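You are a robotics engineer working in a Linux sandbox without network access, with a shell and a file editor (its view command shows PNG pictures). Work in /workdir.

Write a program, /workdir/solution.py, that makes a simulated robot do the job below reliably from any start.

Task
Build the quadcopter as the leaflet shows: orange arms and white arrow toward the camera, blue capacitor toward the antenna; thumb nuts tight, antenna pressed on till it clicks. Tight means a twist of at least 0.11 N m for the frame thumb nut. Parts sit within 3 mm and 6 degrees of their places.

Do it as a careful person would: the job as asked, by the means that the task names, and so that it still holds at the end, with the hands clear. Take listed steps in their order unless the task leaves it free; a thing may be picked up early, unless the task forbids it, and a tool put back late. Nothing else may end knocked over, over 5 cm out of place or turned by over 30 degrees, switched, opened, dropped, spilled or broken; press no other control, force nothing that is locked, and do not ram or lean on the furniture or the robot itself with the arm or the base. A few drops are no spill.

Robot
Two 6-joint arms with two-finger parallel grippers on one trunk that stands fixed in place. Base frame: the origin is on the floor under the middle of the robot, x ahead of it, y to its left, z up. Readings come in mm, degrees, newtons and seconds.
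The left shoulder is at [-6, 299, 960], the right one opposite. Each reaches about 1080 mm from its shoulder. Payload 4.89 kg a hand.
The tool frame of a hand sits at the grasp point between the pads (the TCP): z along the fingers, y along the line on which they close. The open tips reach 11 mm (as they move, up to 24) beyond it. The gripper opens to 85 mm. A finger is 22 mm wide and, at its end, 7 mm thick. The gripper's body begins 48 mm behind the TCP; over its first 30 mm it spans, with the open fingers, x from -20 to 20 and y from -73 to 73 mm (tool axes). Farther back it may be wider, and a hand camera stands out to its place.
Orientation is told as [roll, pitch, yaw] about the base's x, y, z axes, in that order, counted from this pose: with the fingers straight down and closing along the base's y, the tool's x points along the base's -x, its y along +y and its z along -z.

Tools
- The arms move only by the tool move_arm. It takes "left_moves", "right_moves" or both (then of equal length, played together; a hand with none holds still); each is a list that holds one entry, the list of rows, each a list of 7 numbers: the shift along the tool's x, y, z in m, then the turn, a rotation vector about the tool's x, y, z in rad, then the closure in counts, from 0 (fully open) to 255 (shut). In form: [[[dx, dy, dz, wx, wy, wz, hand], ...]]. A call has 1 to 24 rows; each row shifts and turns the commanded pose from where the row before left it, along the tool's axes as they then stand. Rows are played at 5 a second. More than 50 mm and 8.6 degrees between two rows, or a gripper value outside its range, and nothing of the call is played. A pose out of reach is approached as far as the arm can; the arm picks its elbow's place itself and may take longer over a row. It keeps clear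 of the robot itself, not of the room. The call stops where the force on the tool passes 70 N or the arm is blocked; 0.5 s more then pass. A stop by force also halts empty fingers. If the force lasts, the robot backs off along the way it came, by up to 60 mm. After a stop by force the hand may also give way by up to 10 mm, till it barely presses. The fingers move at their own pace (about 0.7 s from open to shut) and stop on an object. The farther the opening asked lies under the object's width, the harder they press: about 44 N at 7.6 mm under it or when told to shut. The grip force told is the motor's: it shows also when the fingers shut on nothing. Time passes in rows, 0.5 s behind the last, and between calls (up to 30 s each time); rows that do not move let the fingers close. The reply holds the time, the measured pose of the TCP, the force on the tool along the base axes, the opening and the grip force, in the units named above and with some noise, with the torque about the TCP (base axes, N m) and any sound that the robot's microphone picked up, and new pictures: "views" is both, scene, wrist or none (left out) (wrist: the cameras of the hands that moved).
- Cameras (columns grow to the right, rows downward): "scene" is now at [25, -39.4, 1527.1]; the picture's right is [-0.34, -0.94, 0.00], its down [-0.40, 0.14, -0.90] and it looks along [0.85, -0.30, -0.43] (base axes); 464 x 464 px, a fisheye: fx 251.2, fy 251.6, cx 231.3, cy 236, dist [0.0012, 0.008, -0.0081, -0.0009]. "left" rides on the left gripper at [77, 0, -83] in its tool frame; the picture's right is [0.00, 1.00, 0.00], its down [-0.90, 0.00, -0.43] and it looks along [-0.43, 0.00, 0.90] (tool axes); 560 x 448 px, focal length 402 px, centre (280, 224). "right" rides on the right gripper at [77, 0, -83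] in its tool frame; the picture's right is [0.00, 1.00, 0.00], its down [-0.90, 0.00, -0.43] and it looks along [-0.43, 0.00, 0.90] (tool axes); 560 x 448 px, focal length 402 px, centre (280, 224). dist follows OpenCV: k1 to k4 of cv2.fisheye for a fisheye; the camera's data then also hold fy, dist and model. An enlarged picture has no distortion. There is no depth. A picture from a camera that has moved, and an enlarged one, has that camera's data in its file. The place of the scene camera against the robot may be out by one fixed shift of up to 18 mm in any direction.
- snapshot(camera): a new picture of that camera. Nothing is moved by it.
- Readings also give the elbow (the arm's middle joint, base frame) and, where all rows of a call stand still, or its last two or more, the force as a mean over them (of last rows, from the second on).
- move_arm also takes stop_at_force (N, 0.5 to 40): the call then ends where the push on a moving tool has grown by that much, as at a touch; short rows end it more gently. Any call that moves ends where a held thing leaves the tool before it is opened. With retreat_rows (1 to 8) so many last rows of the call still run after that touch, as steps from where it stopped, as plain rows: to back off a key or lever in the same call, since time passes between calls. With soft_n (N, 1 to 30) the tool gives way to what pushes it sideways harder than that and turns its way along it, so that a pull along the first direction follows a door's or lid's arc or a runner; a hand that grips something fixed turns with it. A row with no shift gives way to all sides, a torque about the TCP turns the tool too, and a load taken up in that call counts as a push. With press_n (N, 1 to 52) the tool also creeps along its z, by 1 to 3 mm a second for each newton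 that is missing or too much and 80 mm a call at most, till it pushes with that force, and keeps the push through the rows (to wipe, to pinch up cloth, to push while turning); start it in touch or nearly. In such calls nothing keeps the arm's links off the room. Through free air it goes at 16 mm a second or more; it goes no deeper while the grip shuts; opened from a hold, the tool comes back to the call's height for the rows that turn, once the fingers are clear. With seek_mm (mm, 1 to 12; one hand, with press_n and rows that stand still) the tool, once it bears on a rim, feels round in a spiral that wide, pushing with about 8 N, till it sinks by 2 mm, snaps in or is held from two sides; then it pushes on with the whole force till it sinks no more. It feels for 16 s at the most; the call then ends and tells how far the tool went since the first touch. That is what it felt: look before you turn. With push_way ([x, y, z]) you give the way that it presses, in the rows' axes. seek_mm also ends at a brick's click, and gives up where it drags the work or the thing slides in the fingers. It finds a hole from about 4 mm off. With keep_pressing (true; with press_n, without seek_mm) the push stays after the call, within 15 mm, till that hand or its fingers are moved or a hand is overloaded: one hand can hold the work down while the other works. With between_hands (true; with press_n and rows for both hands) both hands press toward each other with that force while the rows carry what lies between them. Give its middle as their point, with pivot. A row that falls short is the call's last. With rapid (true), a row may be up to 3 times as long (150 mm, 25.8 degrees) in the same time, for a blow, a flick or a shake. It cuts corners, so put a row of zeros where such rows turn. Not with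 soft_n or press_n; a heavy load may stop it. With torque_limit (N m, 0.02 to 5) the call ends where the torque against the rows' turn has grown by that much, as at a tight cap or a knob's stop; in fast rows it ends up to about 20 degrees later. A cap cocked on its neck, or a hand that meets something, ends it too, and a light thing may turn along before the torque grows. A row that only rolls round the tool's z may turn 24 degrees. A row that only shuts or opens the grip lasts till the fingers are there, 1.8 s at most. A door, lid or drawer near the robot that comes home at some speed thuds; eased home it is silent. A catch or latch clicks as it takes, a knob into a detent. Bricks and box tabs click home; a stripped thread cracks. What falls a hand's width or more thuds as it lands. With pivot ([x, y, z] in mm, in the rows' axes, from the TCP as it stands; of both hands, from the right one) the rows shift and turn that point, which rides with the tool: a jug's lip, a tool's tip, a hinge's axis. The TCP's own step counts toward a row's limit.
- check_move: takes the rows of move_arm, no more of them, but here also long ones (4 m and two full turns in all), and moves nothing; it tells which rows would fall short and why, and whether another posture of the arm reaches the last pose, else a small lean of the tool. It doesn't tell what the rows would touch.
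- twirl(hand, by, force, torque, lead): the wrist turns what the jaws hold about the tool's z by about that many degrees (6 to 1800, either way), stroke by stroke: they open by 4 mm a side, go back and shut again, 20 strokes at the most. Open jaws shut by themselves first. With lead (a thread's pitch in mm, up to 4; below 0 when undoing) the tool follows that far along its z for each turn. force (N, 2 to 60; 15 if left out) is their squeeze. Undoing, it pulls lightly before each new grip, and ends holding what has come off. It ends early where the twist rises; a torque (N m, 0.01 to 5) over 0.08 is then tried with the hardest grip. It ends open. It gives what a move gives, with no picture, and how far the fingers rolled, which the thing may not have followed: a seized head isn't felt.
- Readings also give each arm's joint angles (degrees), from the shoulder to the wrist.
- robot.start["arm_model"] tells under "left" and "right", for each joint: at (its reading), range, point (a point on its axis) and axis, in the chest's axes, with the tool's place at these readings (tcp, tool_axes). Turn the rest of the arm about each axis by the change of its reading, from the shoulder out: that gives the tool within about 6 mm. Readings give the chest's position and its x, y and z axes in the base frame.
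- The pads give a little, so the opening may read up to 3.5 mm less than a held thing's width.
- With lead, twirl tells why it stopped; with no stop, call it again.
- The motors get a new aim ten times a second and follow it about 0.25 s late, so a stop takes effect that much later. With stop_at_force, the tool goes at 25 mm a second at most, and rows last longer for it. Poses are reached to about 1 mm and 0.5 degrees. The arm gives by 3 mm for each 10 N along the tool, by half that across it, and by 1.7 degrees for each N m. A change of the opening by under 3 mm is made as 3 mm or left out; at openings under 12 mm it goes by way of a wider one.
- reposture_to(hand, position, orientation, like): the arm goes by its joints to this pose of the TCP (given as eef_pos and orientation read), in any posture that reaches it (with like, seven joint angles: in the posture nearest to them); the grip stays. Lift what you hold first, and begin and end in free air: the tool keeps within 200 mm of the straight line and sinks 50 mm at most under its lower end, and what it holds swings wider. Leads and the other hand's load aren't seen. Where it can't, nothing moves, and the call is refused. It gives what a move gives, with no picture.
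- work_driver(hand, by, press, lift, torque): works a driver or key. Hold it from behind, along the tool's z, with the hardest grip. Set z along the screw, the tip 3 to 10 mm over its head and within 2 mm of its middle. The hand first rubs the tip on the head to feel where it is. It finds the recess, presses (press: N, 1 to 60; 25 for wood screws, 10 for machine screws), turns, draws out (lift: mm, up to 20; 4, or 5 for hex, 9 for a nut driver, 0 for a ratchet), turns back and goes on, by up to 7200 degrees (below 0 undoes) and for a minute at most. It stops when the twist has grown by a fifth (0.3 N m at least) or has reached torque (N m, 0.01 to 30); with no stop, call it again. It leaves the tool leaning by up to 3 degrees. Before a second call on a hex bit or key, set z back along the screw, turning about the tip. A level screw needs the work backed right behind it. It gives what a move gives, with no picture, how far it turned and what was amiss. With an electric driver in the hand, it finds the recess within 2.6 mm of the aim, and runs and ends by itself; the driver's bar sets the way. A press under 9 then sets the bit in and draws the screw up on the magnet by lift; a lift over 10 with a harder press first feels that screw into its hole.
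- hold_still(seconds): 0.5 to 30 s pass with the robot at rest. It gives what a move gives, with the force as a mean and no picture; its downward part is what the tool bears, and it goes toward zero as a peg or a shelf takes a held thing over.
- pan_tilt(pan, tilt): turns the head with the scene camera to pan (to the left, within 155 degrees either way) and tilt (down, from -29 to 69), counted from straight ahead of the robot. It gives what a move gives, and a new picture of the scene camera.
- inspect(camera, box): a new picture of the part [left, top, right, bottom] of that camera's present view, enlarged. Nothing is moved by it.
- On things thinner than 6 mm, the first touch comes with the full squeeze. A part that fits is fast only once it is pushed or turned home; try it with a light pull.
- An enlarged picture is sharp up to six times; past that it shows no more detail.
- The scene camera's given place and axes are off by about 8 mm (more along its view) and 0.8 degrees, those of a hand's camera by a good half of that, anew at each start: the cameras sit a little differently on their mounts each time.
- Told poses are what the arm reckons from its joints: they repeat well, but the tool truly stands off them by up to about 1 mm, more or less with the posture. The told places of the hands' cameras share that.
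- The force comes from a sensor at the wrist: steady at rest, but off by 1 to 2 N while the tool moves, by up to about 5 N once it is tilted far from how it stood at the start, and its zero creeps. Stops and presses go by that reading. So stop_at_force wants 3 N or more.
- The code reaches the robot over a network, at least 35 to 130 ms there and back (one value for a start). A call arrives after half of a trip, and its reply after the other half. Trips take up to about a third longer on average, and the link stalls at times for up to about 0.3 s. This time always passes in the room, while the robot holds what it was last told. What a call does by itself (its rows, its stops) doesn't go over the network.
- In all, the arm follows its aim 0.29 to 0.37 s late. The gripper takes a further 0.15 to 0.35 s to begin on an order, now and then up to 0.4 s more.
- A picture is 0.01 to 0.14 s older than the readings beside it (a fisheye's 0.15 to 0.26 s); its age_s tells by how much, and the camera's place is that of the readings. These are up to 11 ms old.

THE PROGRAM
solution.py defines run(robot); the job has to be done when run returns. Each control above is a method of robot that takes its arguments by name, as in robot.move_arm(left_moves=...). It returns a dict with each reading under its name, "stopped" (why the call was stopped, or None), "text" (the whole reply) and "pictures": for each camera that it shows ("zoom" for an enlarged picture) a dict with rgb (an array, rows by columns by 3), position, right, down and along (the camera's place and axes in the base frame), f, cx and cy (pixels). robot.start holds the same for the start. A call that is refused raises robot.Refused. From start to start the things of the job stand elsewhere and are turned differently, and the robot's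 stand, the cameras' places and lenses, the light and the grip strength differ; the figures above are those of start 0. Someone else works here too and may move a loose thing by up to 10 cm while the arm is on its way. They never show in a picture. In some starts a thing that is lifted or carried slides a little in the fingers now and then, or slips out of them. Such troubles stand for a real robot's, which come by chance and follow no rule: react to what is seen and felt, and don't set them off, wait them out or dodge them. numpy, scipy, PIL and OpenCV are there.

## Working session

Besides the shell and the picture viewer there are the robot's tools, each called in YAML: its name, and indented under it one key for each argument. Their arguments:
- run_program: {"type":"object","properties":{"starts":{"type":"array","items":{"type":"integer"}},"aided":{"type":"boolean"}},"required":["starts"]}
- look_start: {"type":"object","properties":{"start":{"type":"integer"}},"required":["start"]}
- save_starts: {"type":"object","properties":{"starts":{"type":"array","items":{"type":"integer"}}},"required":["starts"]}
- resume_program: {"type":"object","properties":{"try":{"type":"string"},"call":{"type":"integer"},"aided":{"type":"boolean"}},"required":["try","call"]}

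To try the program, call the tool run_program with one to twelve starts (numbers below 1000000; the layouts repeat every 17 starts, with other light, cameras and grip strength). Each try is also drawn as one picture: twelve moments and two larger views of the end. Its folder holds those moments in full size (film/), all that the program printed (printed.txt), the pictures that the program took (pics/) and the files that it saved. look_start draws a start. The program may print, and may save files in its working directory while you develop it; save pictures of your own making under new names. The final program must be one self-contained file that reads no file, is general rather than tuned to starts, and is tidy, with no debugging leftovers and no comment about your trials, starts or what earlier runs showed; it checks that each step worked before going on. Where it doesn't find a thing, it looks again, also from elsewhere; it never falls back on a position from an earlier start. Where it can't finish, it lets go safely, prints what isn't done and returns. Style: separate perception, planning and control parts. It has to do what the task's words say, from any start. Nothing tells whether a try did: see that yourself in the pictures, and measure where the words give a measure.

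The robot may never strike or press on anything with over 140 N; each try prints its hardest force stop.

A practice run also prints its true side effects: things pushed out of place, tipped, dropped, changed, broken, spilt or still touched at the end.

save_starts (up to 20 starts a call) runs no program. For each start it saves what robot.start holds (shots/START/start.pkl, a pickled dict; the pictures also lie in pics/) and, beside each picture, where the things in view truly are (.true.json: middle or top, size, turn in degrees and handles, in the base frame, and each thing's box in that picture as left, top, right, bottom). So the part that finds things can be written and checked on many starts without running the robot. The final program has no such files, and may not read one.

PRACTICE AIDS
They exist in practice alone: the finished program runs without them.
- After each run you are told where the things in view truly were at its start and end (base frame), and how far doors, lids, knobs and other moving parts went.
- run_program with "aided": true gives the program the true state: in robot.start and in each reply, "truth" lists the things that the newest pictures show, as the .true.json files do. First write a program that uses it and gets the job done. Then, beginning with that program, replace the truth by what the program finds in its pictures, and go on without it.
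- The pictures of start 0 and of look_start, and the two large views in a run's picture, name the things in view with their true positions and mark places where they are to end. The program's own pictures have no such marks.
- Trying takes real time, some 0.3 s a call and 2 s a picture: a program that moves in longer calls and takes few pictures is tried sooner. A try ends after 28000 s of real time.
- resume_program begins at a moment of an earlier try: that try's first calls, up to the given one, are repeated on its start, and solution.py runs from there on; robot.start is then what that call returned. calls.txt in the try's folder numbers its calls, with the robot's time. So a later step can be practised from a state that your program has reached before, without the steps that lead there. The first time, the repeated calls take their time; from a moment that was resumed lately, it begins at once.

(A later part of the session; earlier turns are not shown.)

```bash
cd /workdir && ls -la . src dev && wc -l src/* && cat build.py && cat src/a_geometry.py src/b_shapes.py
```

```text
.:
total 132
drwxr-xr-x  8 agent agent  4096 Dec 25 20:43 .
drwxr-xr-x 22 root  root   4096 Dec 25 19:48 ..
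-rw-r--r--  1 agent agent   616 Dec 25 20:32 build.py
drwxr-xr-x  2 agent agent  4096 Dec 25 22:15 dev
drwxr-xr-x  2 agent agent  4096 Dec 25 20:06 pics
drwxr-xr-x 33 agent agent  4096 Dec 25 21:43 runs
drwxr-xr-x 19 agent agent  4096 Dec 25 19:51 shots
-rw-r--r--  1 agent agent   777 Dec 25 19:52 show_truth.py
-rw-r--r--  1 agent agent 88406 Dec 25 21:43 solution.py
drwxr-xr-x  2 agent agent  4096 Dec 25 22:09 src
drwxr-xr-x  3 agent agent  4096 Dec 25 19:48 start0

dev:
total 10876
drwxr-xr-x 2 agent agent     4096 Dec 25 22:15 .
drwxr-xr-x 8 agent agent     4096 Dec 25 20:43 ..
-rw-r--r-- 1 agent agent      507 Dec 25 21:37 all17.py
-rw-r--r-- 1 agent agent     2326 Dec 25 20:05 ba0.py
-rw-r--r-- 1 agent agent      343 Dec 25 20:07 cal0.pkl
-rw-r--r-- 1 agent agent      453 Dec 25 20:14 cal0b.pkl
-rw-r--r-- 1 agent agent     2415 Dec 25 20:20 cal0c.pkl
-rw-r--r-- 1 agent agent     3402 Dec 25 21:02 devtools.py
-rw-r--r-- 1 agent agent     4858 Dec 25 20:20 dimfit.py
-rw-r--r-- 1 agent agent      878 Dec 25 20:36 draw.py
-rw-r--r-- 1 agent agent     1919 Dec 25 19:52 explore_lib.py
-rw-r--r-- 1 agent agent     1084 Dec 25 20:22 left0.pkl
-rw-r--r-- 1 agent agent    87230 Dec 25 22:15 lib.py
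-rw-r--r-- 1 agent agent      627 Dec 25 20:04 look.py
-rw-r--r-- 1 agent agent      802 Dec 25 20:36 m.py
-rw-r--r-- 1 agent agent      384 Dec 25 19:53 mont.py
-rw-r--r-- 1 agent agent     1953 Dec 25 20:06 off.py
-rw-r--r-- 1 agent agent      154 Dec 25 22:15 par.sh
-rw-r--r-- 1 agent agent     1082 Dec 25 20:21 right0.pkl
-rw-r--r-- 1 agent agent 10834512 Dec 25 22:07 shades.pkl
-rw-r--r-- 1 agent agent      213 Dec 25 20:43 st.py
-rw-r--r-- 1 agent agent    11011 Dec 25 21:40 state_in.py
-rw-r--r-- 1 agent agent      717 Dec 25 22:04 sv.py
-rw-r--r-- 1 agent agent     1382 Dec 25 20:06 t1.py
-rw-r--r-- 1 agent agent     1683 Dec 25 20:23 t10.py
-rw-r--r-- 1 agent agent      783 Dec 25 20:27 t11.py
-rw-r--r-- 1 agent agent      695 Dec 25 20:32 t12.py
-rw-r--r-- 1 agent agent      721 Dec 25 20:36 t13.py
-rw-r--r-- 1 agent agent      536 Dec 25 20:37 t14.py
-rw-r--r-- 1 agent agent      574 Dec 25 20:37 t15.py
-rw-r--r-- 1 agent agent     1014 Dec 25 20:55 t16.py
-rw-r--r-- 1 agent agent      350 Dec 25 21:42 t17.py
-rw-r--r-- 1 agent agent      640 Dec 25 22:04 t18.py
-rw-r--r-- 1 agent agent     1891 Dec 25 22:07 t19.py
-rw-r--r-- 1 agent agent      844 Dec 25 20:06 t2.py
-rw-r--r-- 1 agent agent      637 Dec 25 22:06 t20.py
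-rw-r--r-- 1 agent agent     1590 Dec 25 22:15 t21.py
-rw-r--r-- 1 agent agent     1607 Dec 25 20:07 t3.py
-rw-r--r-- 1 agent agent     1043 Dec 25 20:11 t4.py
-rw-r--r-- 1 agent agent     1021 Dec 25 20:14 t5.py
-rw-r--r-- 1 agent agent     2281 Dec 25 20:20 t6.py
-rw-r--r-- 1 agent agent     4130 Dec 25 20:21 t7.py
-rw-r--r-- 1 agent agent     3485 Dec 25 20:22 t8.py
-rw-r--r-- 1 agent agent     1711 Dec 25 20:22 t9.py
-rw-r--r-- 1 agent agent     2885 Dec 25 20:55 x1.py
-rw-r--r-- 1 agent agent      812 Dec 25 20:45 x2.py
-rw-r--r-- 1 agent agent      777 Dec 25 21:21 x3.py
-rw-r--r-- 1 agent agent     4058 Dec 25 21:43 x4.py
-rw-r--r-- 1 agent agent       17 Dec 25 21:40 x5.py

src:
total 108
drwxr-xr-x 2 agent agent  4096 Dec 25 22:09 .
drwxr-xr-x 8 agent agent  4096 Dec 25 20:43 ..
-rw-r--r-- 1 agent agent  3520 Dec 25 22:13 a_geometry.py
-rw-r--r-- 1 agent agent 12940 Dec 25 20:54 b_shapes.py
-rw-r--r-- 1 agent agent  7288 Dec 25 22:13 bb_kinds.py
-rw-r--r-- 1 agent agent 14334 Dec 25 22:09 c_vision.py
-rw-r--r-- 1 agent agent  9418 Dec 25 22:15 cc_finding.py
-rw-r--r-- 1 agent agent  3133 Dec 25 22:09 ce_fixtures.py
-rw-r--r-- 1 agent agent  6198 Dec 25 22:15 d_bench.py
-rw-r--r-- 1 agent agent  3860 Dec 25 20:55 e_kinematics.py
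-rw-r--r-- 1 agent agent 10253 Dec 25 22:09 f_planning.py
-rw-r--r-- 1 agent agent  5506 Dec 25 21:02 g_control.py
-rw-r--r-- 1 agent agent  7378 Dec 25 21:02 h_job.py
  116 src/a_geometry.py
  267 src/b_shapes.py
  146 src/bb_kinds.py
  275 src/c_vision.py
  176 src/cc_finding.py
   56 src/ce_fixtures.py
  116 src/d_bench.py
   67 src/e_kinematics.py
  199 src/f_planning.py
  117 src/g_control.py
  142 src/h_job.py
 1677 total
import glob,sys,re
# build.py            -> dev/lib.py
# build.py dev [files] -> solution.py with dev lines and extra files ; build.py final -> clean solution.py
src=''.join(open(f).read() for f in sorted(glob.glob('/workdir/src/*.py')))
tools=open('/workdir/dev/devtools.py').read()
open('/workdir/dev/lib.py','w').write(src+tools)
if sys.argv[1:2]==['dev']:
    open('/workdir/solution.py','w').write(src+tools+''.join('\n\n'+open(f).read() for f in sys.argv[2:]))
if sys.argv[1:2]==['final']:
    open('/workdir/solution.py','w').write(''.join(l for l in src.splitlines(True) if not l.rstrip().endswith('#dev')))
"""Builds the quadcopter of the leaflet with a two-armed robot.

The right hand does all the fitting; the left hand passes over the parts that the right cannot reach.
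Lengths are in mm, angles in degrees, poses are 4 x 4 matrices in the robot's base frame.

Sections: geometry, shapes of the parts, perception, planning, control, the job.
"""
import itertools
from collections import Counter
from dataclasses import dataclass, field
from functools import cached_property, lru_cache

import cv2
import numpy as np
from scipy import ndimage
from scipy.linalg import block_diag
from scipy.spatial import ConvexHull
from scipy.spatial.transform import Rotation


# ======================================================================================================
# Geometry
# ======================================================================================================

UP = np.array([0.0, 0.0, 1.0])
FINGERS_DOWN = np.diag([-1.0, 1.0, -1.0, 1.0])


def pose(position=(0, 0, 0), rotation=None):
    result = np.eye(4)
    result[:3, 3] = position
    if rotation is not None:
        result[:3, :3] = rotation
    return result


def shift(x=0.0, y=0.0, z=0.0):
    return pose((x, y, z))


def raised(frame, height):
    return shift(z=height) @ frame


def turn(axis, degrees):
    """A turn about the axis named 'x', 'y' or 'z'."""
    i, j = {"x": (1, 2), "y": (2, 0), "z": (0, 1)}[axis]
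    cos, sin = np.cos(np.radians(degrees)), np.sin(np.radians(degrees))
    result = np.eye(4)
    result[i, i], result[i, j], result[j, i], result[j, j] = cos, -sin, sin, cos
    return result


def spun(frame, point, degrees):
    """The frame, turned about the upright line through one of its points."""
    pivot = shift(*place(frame, point))
    return pivot @ turn("z", degrees) @ inverse(pivot) @ frame


def from_vector(radians):
    return Rotation.from_rotvec(radians).as_matrix()


def to_vector(rotation):
    return Rotation.from_matrix(rotation[:3, :3]).as_rotvec()


def inverse(frame):
    return pose(-frame[:3, :3].T @ frame[:3, 3], frame[:3, :3].T)


def place(frame, points):
    """Points given in a frame, expressed in that frame's parent."""
    return np.asarray(points, float) @ frame[:3, :3].T + frame[:3, 3]


def place_all(frames, points):
    return points @ frames[:, :3, :3].transpose(0, 2, 1) + frames[:, None, :3, 3]


def unit(vectors):
    return vectors / np.maximum(np.linalg.norm(vectors, axis=-1, keepdims=True), 1e-12)


def heading(frame):
    return np.degrees(np.arctan2(frame[..., 1, 0], frame[..., 0, 0]))


def lean(frame):
    """The angle between the frame's z axis and straight up."""
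    return np.degrees(np.arccos(np.clip(frame[2, 2], -1, 1)))


def distance(a, b):
    return float(np.linalg.norm(a[:3, 3] - b[:3, 3]))


def angle_between(a, b):
    return float(np.degrees(np.linalg.norm(to_vector(a[:3, :3].T @ b[:3, :3]))))


def blend(a, b, share):
    """The pose that lies this share of the way from a to b."""
    rotation = a[:3, :3] @ from_vector(share * to_vector(a[:3, :3].T @ b[:3, :3]))
    return pose(a[:3, 3] + share * (b[:3, 3] - a[:3, 3]), rotation)


def aligning(source, target):
    """The smallest rotation that takes one direction to another."""
    axis = np.cross(source, target)
    return from_vector(unit(axis) * np.arctan2(np.linalg.norm(axis), source @ target))


def levelled(frame):
    """The frame, tipped by the least that sets its z axis straight up."""
    return pose(frame[:3, 3], aligning(frame[:3, 2], UP) @ frame[:3, :3])


# ======================================================================================================
# Shapes: every thing is a set of convex, coloured pieces
# ======================================================================================================

TABLE_Z = 740.0
TRAY_FLOOR = 4.0
CORNERS = [(1, 1), (1, -1), (-1, -1), (-1, 1)]
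STUDS = [(32.0 * a, 21.0 * b) for a, b in CORNERS]
STACK_PINS = [(15.25 * a, 15.25 * b) for a, b in CORNERS]
CAMERA_PINS = [(62.0, 11.5), (62.0, -11.5)]
SOCKET = (-82.0, 0.0)
MOTOR = (106.5, 0.0)
STUD_TOP = 55.0
PEG_SPACING = 15.0


class Piece:
    """A convex solid of one colour. Holes are convex outlines that run through it along z."""

    def __init__(self, vertices, colour, holes=(), traced=True):
        self.vertices = np.asarray(vertices, float)
        self.colour = colour
        self.holes = [np.asarray(hole, float) for hole in holes]
        self.traced = traced and colour != "metal"
        hull = ConvexHull(self.vertices)
        self.triangles = self.vertices[hull.simplices]
        self.planes = np.unique(hull.equations.round(5), axis=0)
        self.hole_planes = [ConvexHull(hole).equations for hole in self.holes]
        self.low, self.high = self.vertices.min(0), self.vertices.max(0)
        self.centre = (self.low + self.high) / 2
        self.radius = np.linalg.norm(self.vertices - self.centre, axis=1).max()

    def moved(self, frame, traced=True):
        """The piece at another pose, which has to be upright if the piece has holes."""
        holes = [place(frame, at_height(hole, 0))[:, :2] for hole in self.holes]
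        return Piece(place(frame, self.vertices), self.colour, holes, self.traced and traced)

    def entry(self, origin, rays):
        """How far along each unit ray the piece is met; infinite where it is missed."""
        result = np.full(len(rays), np.inf)
        offset = self.centre - origin
        near = np.flatnonzero((rays @ offset) ** 2 >= offset @ offset - self.radius ** 2)
        if not len(near):
            return result
        rays = rays[near]
        slope = rays @ self.planes[:, :3].T
        slope[np.abs(slope) < 1e-9] = 1e-9
        reach = -(self.planes[:, :3] @ origin + self.planes[:, 3]) / slope
        enters = np.where(slope < 0, reach, -np.inf).max(1)
        hit = (enters < np.where(slope > 0, reach, np.inf).min(1)) & (enters > 0)
        for planes in self.hole_planes:
            through = hit.copy()
            for z in (self.low[2], self.high[2]):
                spot = origin[:2] + rays[:, :2] * ((z - origin[2]) / (rays[:, 2:] + 1e-12))
                through &= (spot @ planes[:, :2].T + planes[:, 2]).max(1) < 0
            hit &= ~through
        result[near[hit]] = enters[hit]
        return result

    def surface(self, spacing):
        """Points spread over the piece's faces."""
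        points = [self.vertices]
        for a, b, c in self.triangles:
            steps = int(max(np.linalg.norm(b - a), np.linalg.norm(c - a), np.linalg.norm(c - b)) / spacing) + 1
            u, v = np.mgrid[:steps + 1, :steps + 1].reshape(2, -1) / steps
            inside = u + v <= 1 + 1e-9
            points.append(a + u[inside, None] * (b - a) + v[inside, None] * (c - a))
        return thinned(np.vstack(points), spacing * 0.7)


def thinned(points, spacing):
    cells = (points / spacing).round().astype(np.int64) @ (1, 1 << 20, 1 << 40)
    return points[np.unique(cells, return_index=True)[1]]


def circle(diameter, at=(0, 0), sides=20, start=0.0):
    angles = np.radians(start + np.arange(sides) * 360 / sides)
    return np.asarray(at) + diameter / 2 * np.c_[np.cos(angles), np.sin(angles)]


def rectangle(x0, x1, y0, y1):
    return np.array([(x0, y0), (x1, y0), (x1, y1), (x0, y1)], float)


def mirrored(upper_half):
    """A counter-clockwise outline from its corners with y > 0, listed from front to back."""
    upper_half = np.asarray(upper_half, float)
    return np.vstack([upper_half, upper_half[::-1] * (1, -1)])


def rounded(outline, cut):
    """The outline with each corner bent round, from that far before it to that far behind it."""
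    points = []
    cuts = np.broadcast_to(cut, len(outline))
    for before, corner, after, size in zip(np.roll(outline, 1, 0), outline, np.roll(outline, -1, 0), cuts):
        a, b = corner + size * unit(before - corner), corner + size * unit(after - corner)
        points += [(1 - t) ** 2 * a + 2 * t * (1 - t) * corner + t ** 2 * b for t in (0, 1 / 3, 2 / 3, 1)]
    return np.array(points)


def at_height(outline, z):
    return np.c_[outline, np.full(len(outline), float(z))]


def slab(outline, z0, z1, colour, holes=(), traced=True):
    return Piece(np.vstack([at_height(outline, z0), at_height(outline, z1)]), colour, holes, traced)


def box(x0, x1, y0, y1, z0, z1, colour, traced=True):
    return slab(rectangle(x0, x1, min(y0, y1), max(y0, y1)), z0, z1, colour, traced=traced)


def turned(profile, colour, at=(0, 0), traced=True):
    """A round piece from its (diameter, height) pairs."""
    return Piece(np.vstack([at_height(circle(d, at), z) for d, z in profile]), colour, traced=traced)


def bore(diameter, z, at=(0, 0)):
    """The dark mouth of a deep hole in a face at height z."""
    return turned([(diameter, z - 0.02), (diameter, z + 0.02)], "bore", at)


def arrow(tail, neck, tip, shaft, head, z, colour):
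    return [box(tail, neck, -shaft / 2, shaft / 2, z, z + 0.15, colour),
            slab(np.array([(neck, -head / 2), (tip, 0), (neck, head / 2)]), z, z + 0.15, colour)]


def bottom_plate_pieces():
    outline = rounded(mirrored([(78, 17.95), (40, 28.9), (-40, 28.9), (-92.9, 9.95)]), 6.9)
    windows = [rounded(rectangle(-8.1, 8.1, -9.1, 9.1), 4.2), rounded(rectangle(-68.1, -49.9, -5.1, 5.1), 4.2)]
    pieces = [slab(outline, 8.8, 10.8, "black", windows)] + arrow(49, 56, 63.1, 3.4, 9.9, 11.1, "orange")
    for x, y in STUDS:
        peg = (x - np.sign(x) * PEG_SPACING / 2 ** 0.5, y - np.sign(y) * PEG_SPACING / 2 ** 0.5)
        pieces += [turned([(14, 0), (14, 8.8)], "black", (x, y), traced=False),
                   turned([(4, 11), (4, 43.2)], "metal", (x, y)),
                   turned([(4.06, 43.2), (4.06, STUD_TOP - 1.2), (1.9, STUD_TOP)], "steel", (x, y)),
                   turned([(4, 11), (4, 14.3), (2, 15.6)], "metal", peg)]
    pieces += [turned([(3.6, 11), (3.6, 21.5), (1.6, 23)], "metal", at) for at in CAMERA_PINS]
    return pieces + [turned([(14, 0), (14, 8.8)], "black", (-80, 0), traced=False),
                     slab(circle(11, SOCKET, 6, 30), 11.1, 14.8, "gold"),
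                     turned([(6, 14.8), (6, 21.8), (4.6, 22.8)], "gold", SOCKET)]


def motor_arm_pieces(colour):
    root = rounded(mirrored([(35, 5.6), (10, 6.5), (-20.5, 6.5)]), [0.1, 5, 4.4, 4.4, 5, 0.1])
    sleeve = [at_height(rectangle(35, 63, -6.2, 6.2), z) for z in (0.1, 7)]
    return [slab(root, 0.15, 4.85, "black", [circle(4.45), circle(4.45, (-PEG_SPACING, 0))]),
            box(20, 35, -3.3, 3.3, 4.85, 7, "black"),
            Piece(np.vstack(sleeve + [at_height(rectangle(35.6, 62.4, -5.55, 5.55), 7.8)]), colour),
            slab(mirrored([(82, 6), (63, 5.8)]), 0.15, 4.85, "black"), box(63, 93, -3.3, 3.3, 4.85, 7, "black"),
            slab(np.vstack([[(82, 6), (82, -6)], circle(30, MOTOR)]), 0.15, 4.85, "black"),
            turned([(18, -11), (27.5, -1), (27.5, 0.15)], colour, MOTOR, traced=False),
            turned([(28.2, 4.85), (28.2, 20.6)], "black", MOTOR),
            turned([(28, 20.6), (25, 21.8)], "metal", MOTOR), turned([(5, 21.8), (5, 38)], "metal", MOTOR)]


def clamp_plate_pieces():
    holes = [circle(4.45, at) for at in STUDS] + [circle(16.2)]
    pieces = [slab(rounded(rectangle(-40.9, 40.9, -28.9, 28.9), 8.8), 0.2, 2.3, "black", holes)]
    for at in STACK_PINS:
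        pieces += [slab(circle(5.9, at, 6), 2.5, 5.5, "steel"),
                   turned([(3, 5.5), (3, 22.5), (1.4, 24)], "metal", at)]
    return pieces


def grommets(colour):
    pieces = []
    for at in STACK_PINS:
        pieces += [turned([(6.5, 0), (7.25, 1.2), (7.25, 3.2)], colour, at, traced=False),
                   turned([(7.25, 4.9), (7.25, 6.9), (6.5, 8)], colour, at), bore(3.8, 8, at)]
    return pieces


def speed_controller_pieces():
    can = turned([(8.7, 0), (9.7, 0.6), (9.7, 14.7), (8.7, 15.3)], "blue")
    return grommets("purple") + [
        slab(rounded(rectangle(-20.9, 20.9, -20.9, 20.9), 3.8), 3.3, 4.9, "green"),
        box(-10.4, 10.4, -16.9, 16.9, 4.9, 7.9, "red"), box(-11, 11, -17, 17, 0.2, 3.3, "black", traced=False),
        box(-11.5, 11.5, 17.5, 20.9, 4.9, 5, "metal"), box(-11.5, 11.5, -20.9, -17.5, 4.9, 5, "metal"),
        box(-23, -19, -2.5, 2.5, 4.9, 6, "metal"), can.moved(shift(-38.2, 0, 5.1) @ turn("y", 90))]


def flight_controller_pieces():
    return grommets("yellow") + arrow(2, 10, 18, 3.9, 11.2, 4.95, "white") + [
        slab(rounded(rectangle(-19.45, 19.45, -19.45, 19.45), 4), 3.3, 4.95, "blue"),
        box(-10, 0, -5, 5, 4.95, 6, "black"), box(-17, -11.8, -8.2, 8.2, 4.95, 5.5, "metal"),
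        box(-6, 6, 14, 18.9, 4.95, 7.85, "white"), box(-4.4, 4.4, -19.3, -12.3, 4.95, 8, "metal"),
        box(-11, 11, -15, 15, 0.2, 3.3, "black", traced=False)]


def nose_camera_pieces():
    lens = turned([(13.5, -1), (16, 4), (16, 8.6), (12, 11.3)], "black")
    pieces = [box(-9.9, 7.6, -16, 16, 0, 4.8, "crimson"), box(-8.9, 4.8, -9.4, 9.4, 4.8, 24.6, "black"),
              lens.moved(shift(6, 0, 16.3) @ turn("y", 75))]
    for side in (1, -1):
        pieces += [slab(rounded(rectangle(-10, 6.9, *sorted((9.4 * side, 16 * side))), 1.2), 4.8, 24, "crimson"),
                   bore(4.3, 24, (0, 11.6 * side))]
    return pieces


def standoff_pieces():
    return [turned([(10.2, 0), (11, 0.5), (11, 27.5), (10.2, 28)], "red")]


def top_plate_pieces():
    outline = rounded(mirrored([(67.9, 16.9), (40, 28.9), (-40, 28.9), (-67.9, 16.9)]), 6.8)
    holes = [circle(4.45, at) for at in STUDS]
    holes += [rounded(rectangle(-10.9, 10.9, y - 1.6, y + 1.6), 1.2) for y in (22.5, -22.5)]
    holes += [rounded(rectangle(x - 4.55, x + 4.55, -8.05, 8.05), 3.2) for x in (56.4, -56.4)]
    return [slab(outline, 0.2, 2.3, "black", holes), box(-45.8, 45.8, -9.9, 9.9, 2.5, 3.75, "grey")]


def nut_pieces():
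    return [turned([(13, 0), (13, 2.8)], "gold"), turned([(17.9, 2.8), (17.9, 11.9)], "gold"),
            bore(4.15, 11.9), bore(4.15, 0)]


def antenna_pieces():
    return [turned([(12.5, 0), (12.5, 9)], "gold"), turned([(12, 9), (12, 18), (6, 20)], "black"),
            turned([(5.1, 20), (5.1, 53)], "black"),
            turned([(6.3, 53), (17.7, 57.4), (17.7, 69.9), (14.6, 72)], "red")]


def tray_pieces(length, ribs, pegs=()):
    """A tray whose x axis points away from the robot, with its label at the near side."""
    a, b, rim = 112, length / 2, 10.5
    pieces = [slab(rounded(rectangle(-a, a, -b, b), 8), 0, TRAY_FLOOR, "tray"),
              box(-104, -94, -46, 46, TRAY_FLOOR, TRAY_FLOOR + 0.2, "metal")]
    pieces += [box(4 - a, a - 4, side * (b - 3.5), side * b, TRAY_FLOOR, rim, "tray") for side in (1, -1)]
    pieces += [box(x, x + 3.5, 4 - b, b - 4, TRAY_FLOOR, rim, "tray") for x in (-a, a - 3.5)]
    pieces += [box(x - p, x + p, y - q, y + q, TRAY_FLOOR, top, "tray") for x, y, p, q, top in ribs]
    return pieces + [turned([(4, TRAY_FLOOR), (4, 16)], "tray", at) for at in pegs]


def leaflet_pieces():
    """The standing leaflet, with its origin in the middle of its lower front edge."""
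    return [Piece([(x, y, z) for y in (210, -210) for x, z in ((0, 0), (120, 265), (193, 0))], "white")]


FINGER_WIDTH = 22.0
FULLY_OPEN = 85.2


def fingertip(opening):
    """How far the fingers' ends lie beyond the TCP."""
    return float(np.interp(opening, [0, 11, 18.5, 32.5, 45, 58.5, 72.5, 85.2],
                           [24.3, 24.6, 24.5, 23.6, 21.9, 19.6, 15.7, 11.1]))


def hand_pieces(opening, closing_to=None):
    """The gripper in its tool frame: two pads, their links, and the housings of the drive and the camera.
    With closing_to, the pads fill the room that they sweep."""
    half, edge = opening / 2, FINGER_WIDTH / 2
    closing_to = opening if closing_to is None else closing_to
    pads, links = [], []
    for side in (1, -1):
        def level(x, inner, outer, z):
            return [(a * x, side * y, z) for a in (1, -1) for y in (inner, outer)]
        tip, root = fingertip(closing_to), fingertip(opening) - 37
        pads.append(Piece(level(edge, closing_to / 2, half + 7, tip) + level(edge, closing_to / 2, half + 14, root),
                          "hand"))
        links.append(Piece(level(14, half + 2, half + 17, root) + level(20, half + 2, half + 31, root - 22)
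                           + level(20, 5, half / 2 + 52, -78), "hand"))
    return pads + links + [box(-38, 38, -44, 44, -150, -62, "hand"), box(38, 105, -28, 28, -125, -62, "hand"),
                           turned([(125, -300), (125, -140)], "hand")]
```

```bash
cd /workdir && cat src/bb_kinds.py
```

```text
class Shape:
    """Pieces that belong together."""

    def __init__(self, pieces):
        self.pieces = pieces
        self.vertices = np.vstack([piece.vertices for piece in pieces])
        self.low, self.high = self.vertices.min(0), self.vertices.max(0)
        self.centre = (self.low + self.high) / 2
        self.radius = np.linalg.norm(self.vertices - self.centre, axis=1).max()

    @cached_property
    def skin(self):
        return thinned(np.vstack([piece.surface(1.2) for piece in self.pieces]), 0.8)

    @cached_property
    def rough_skin(self):
        return thinned(self.skin, 4.0)


@dataclass(eq=False)
class Body:
    """A shape at a pose."""
    shape: Shape
    pose: np.ndarray

    @property
    def pieces(self):
        return self.shape.pieces

    @property
    def centre(self):
        return place(self.pose, self.shape.centre)

    def at(self, new_pose):
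        return Body(self.shape, new_pose)

    def vertices(self):
        return place(self.pose, self.shape.vertices)

    def crossed_by(self, origin, rays):
        """Whether any of the unit rays, given in the body's frame, comes near it."""
        offset = self.shape.centre - origin
        return bool(((rays @ offset) ** 2 >= offset @ offset - self.shape.radius ** 2).any())


# ======================================================================================================
# The kit: how each part is gripped, how it may lie, and where it goes
# ======================================================================================================

@dataclass(eq=False)
class Grip:
    tool: np.ndarray    # the tool's pose in the part's frame
    width: float
    cost: float
    fits: bool          # whether the part can be fitted with it, or only moved


def grips(width, spots, tilts=(0, 15, 30), sides=(0, 180), frame=np.eye(4), fits=True):
    """Grips that close along the y axis of a frame on the part. Each spot is the x and z of the fingertips and
    a cost. The hand may lean by the tilts in the plane of its pads, with its camera on either side."""
    found = []
    for (x, z, cost), side, tilt in itertools.product(spots, sides, sorted({*tilts, *(-t for t in tilts)})):
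        tips = frame @ shift(x, 0, z + 6 * np.sin(np.radians(abs(tilt)))) @ turn("z", side)
        tool = tips @ turn("y", tilt) @ FINGERS_DOWN @ shift(z=-fingertip(width))
        found.append(Grip(tool, width, cost + abs(tilt) / 12 + (tilt < 0) * 0.3 + (side != 0) * 0.7, fits))
    return found


class Kind(Shape):
    """A kind of part. Turns are the moves that leave it looking and fitting the same; rests are the ways in
    which it can lie on a flat floor, the proper one first; slide is how far it goes down over its pins;
    perch is how high above the floor it may be expected, for parts that lie on ribs or on other parts."""

    def __init__(self, name, pieces, key_colour, grip_list=(), slide=0.0, turns=(np.eye(4),), rests=(np.eye(4),),
                 perch=0.0):
        super().__init__(pieces)
        self.name, self.key_colour, self.grips, self.slide, self.perch = name, key_colour, grip_list, slide, perch
        self.turns = np.array(turns)
        self.rests = [raised(rest, -place(rest, self.vertices)[:, 2].min()) for rest in rests]
        self.round = len(turns) > 2
        self.key = Shape([piece for piece in pieces if piece.colour == key_colour and piece.traced])


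HALF_TURNS = [np.eye(4), turn("z", 180)]
ROUND = [turn("z", angle) for angle in range(0, 360, 15)]
SHALLOW, STEEP = (0, 10, 20, 30), (0, 15, 30, 45)
PLATE_DEPTHS = ((-3, 0), (-1, 0.6), (0.8, 2.5))


def motor_arm(colour):
    by_motor = [grips(28, [(0, 11, 3)], STEEP, [0], shift(*MOTOR) @ spin, fits=False) for spin in ROUND[::2]]
    by_bar = grips(12.4, [(49, -3, 0), (49, 0.8, 0.8)]) + grips(12, [(72, -2, 2.5), (24, 0.8, 2.5)])
    return Kind(f"{colour} motor arm", motor_arm_pieces(colour), colour, sum(by_motor, by_bar), slide=44,
                rests=[turn("y", -5.2)], perch=2)


BOTTOM_PLATE = Kind("bottom plate", bottom_plate_pieces(), "black", grips(58, [(0, 4, 0), (0, 7, 1)], STEEP))
ORANGE_ARM, TEAL_ARM = motor_arm("orange"), motor_arm("teal")
CLAMP_PLATE = Kind("clamp plate", clamp_plate_pieces(), "black",
                   grips(58, [(x, z, abs(x) / 12 + cost) for x in (0, 10, -10, 20, -20) for z, cost in PLATE_DEPTHS],
                         SHALLOW, [0]), slide=39, turns=HALF_TURNS, perch=9)
SPEED_CONTROLLER = Kind("speed controller", speed_controller_pieces(), "red",
                        grips(42, [(x, 1, abs(x) / 6) for x in (0, 7, -7)], SHALLOW), slide=18.5)
FLIGHT_CONTROLLER = Kind("flight controller", flight_controller_pieces(), "blue",
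                         grips(39, [(x, 1, abs(x) / 6) for x in (0, 7, -7)], SHALLOW)
                         + grips(39, [(0, 1, 0.5), (0, 2.7, 1.5)], SHALLOW, frame=turn("z", 90)), slide=10.5)
NOSE_CAMERA = Kind("nose camera", nose_camera_pieces(), "crimson",
                   grips(32, [(-1.5, 6, 0), (-1.5, 11, 0.4), (3, 11, 1)], STEEP), slide=12)
STANDOFF = Kind("standoff", standoff_pieces(), "red",
                grips(10.5, [(0, 13, 0), (0, 19, 0.8), (5, 15, 1), (-5, 15, 1)], STEEP, [0])
                + grips(10.5, [(3.3, 8, 1), (-3.3, 8, 1)], [45], [0], fits=False), slide=36.5,
                turns=ROUND + [shift(z=28) @ turn("x", 180) @ spin for spin in ROUND],
                rests=[np.eye(4), turn("y", 90)])
TOP_PLATE = Kind("top plate", top_plate_pieces(), "black",
                 grips(58, [(x, z, abs(x) / 15 + cost) for x in (0, 12, -12, 25, -25) for z, cost in PLATE_DEPTHS],
                       SHALLOW, [0]), slide=8.5, turns=HALF_TURNS, perch=9)
NUT = Kind("thumb nut", nut_pieces(), "gold",
           grips(17, [(0, 3, 0)], [0], [0])
           + grips(17, [(0, 3, 0.1), (5, 3, 0.8), (-5, 3, 0.8), (0, 7.5, 2)], STEEP, [0], fits=False),
           slide=6, turns=ROUND)
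ANTENNA = Kind("antenna", antenna_pieces(), "red", grips(17.6, [(0, 53, 0)], STEEP, [0]), slide=8, turns=ROUND,
               rests=[np.eye(4), turn("y", 87.5)])

ARM_TRAY = Kind("arm tray", tray_pieces(270, [(x, -4.5, 14, 3.5, 15) for x in (-67.5, -17.5, 32.5, 82.5)]), "tray")
PLATE_TRAY = Kind("plate tray", tray_pieces(280, [(56, y, 17.5, 3.5, 13) for y in (14, -24.5)]
                                            + [(x, -106, 3.5, 20, 13) for x in (-30, 40)],
                                            [(-25.5, y) for y in (107.5, 61, 14.5, -31)]), "tray")
LEAFLET = Kind("leaflet", leaflet_pieces(), "white")

# The steps of the leaflet: each part with its seat in the bottom plate's frame.
LEAFLET_STEPS = [
    *[(ORANGE_ARM if x > 0 else TEAL_ARM, shift(x, y, 11) @ turn("z", np.sign(y) * (45 if x > 0 else 135)))
      for x, y in STUDS],
    (CLAMP_PLATE, shift(z=16)),
    (SPEED_CONTROLLER, shift(z=21.5)),
    (FLIGHT_CONTROLLER, shift(z=29.5)),
    (NOSE_CAMERA, shift(CAMERA_PINS[0][0], 0, 11)),
    *[(STANDOFF, shift(x, y, 18.5)) for x, y in STUDS],
    (TOP_PLATE, shift(z=46.5)),
    *[(NUT, shift(*STUDS[corner], 49)) for corner in (0, 2, 1, 3)],
    (ANTENNA, shift(*SOCKET, 15)),
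]
KIT = Counter([BOTTOM_PLATE] + [kind for kind, _ in LEAFLET_STEPS])
FINISHED_DRONE = Shape(BOTTOM_PLATE.pieces + [p.moved(seat) for kind, seat in LEAFLET_STEPS for p in kind.pieces])
```

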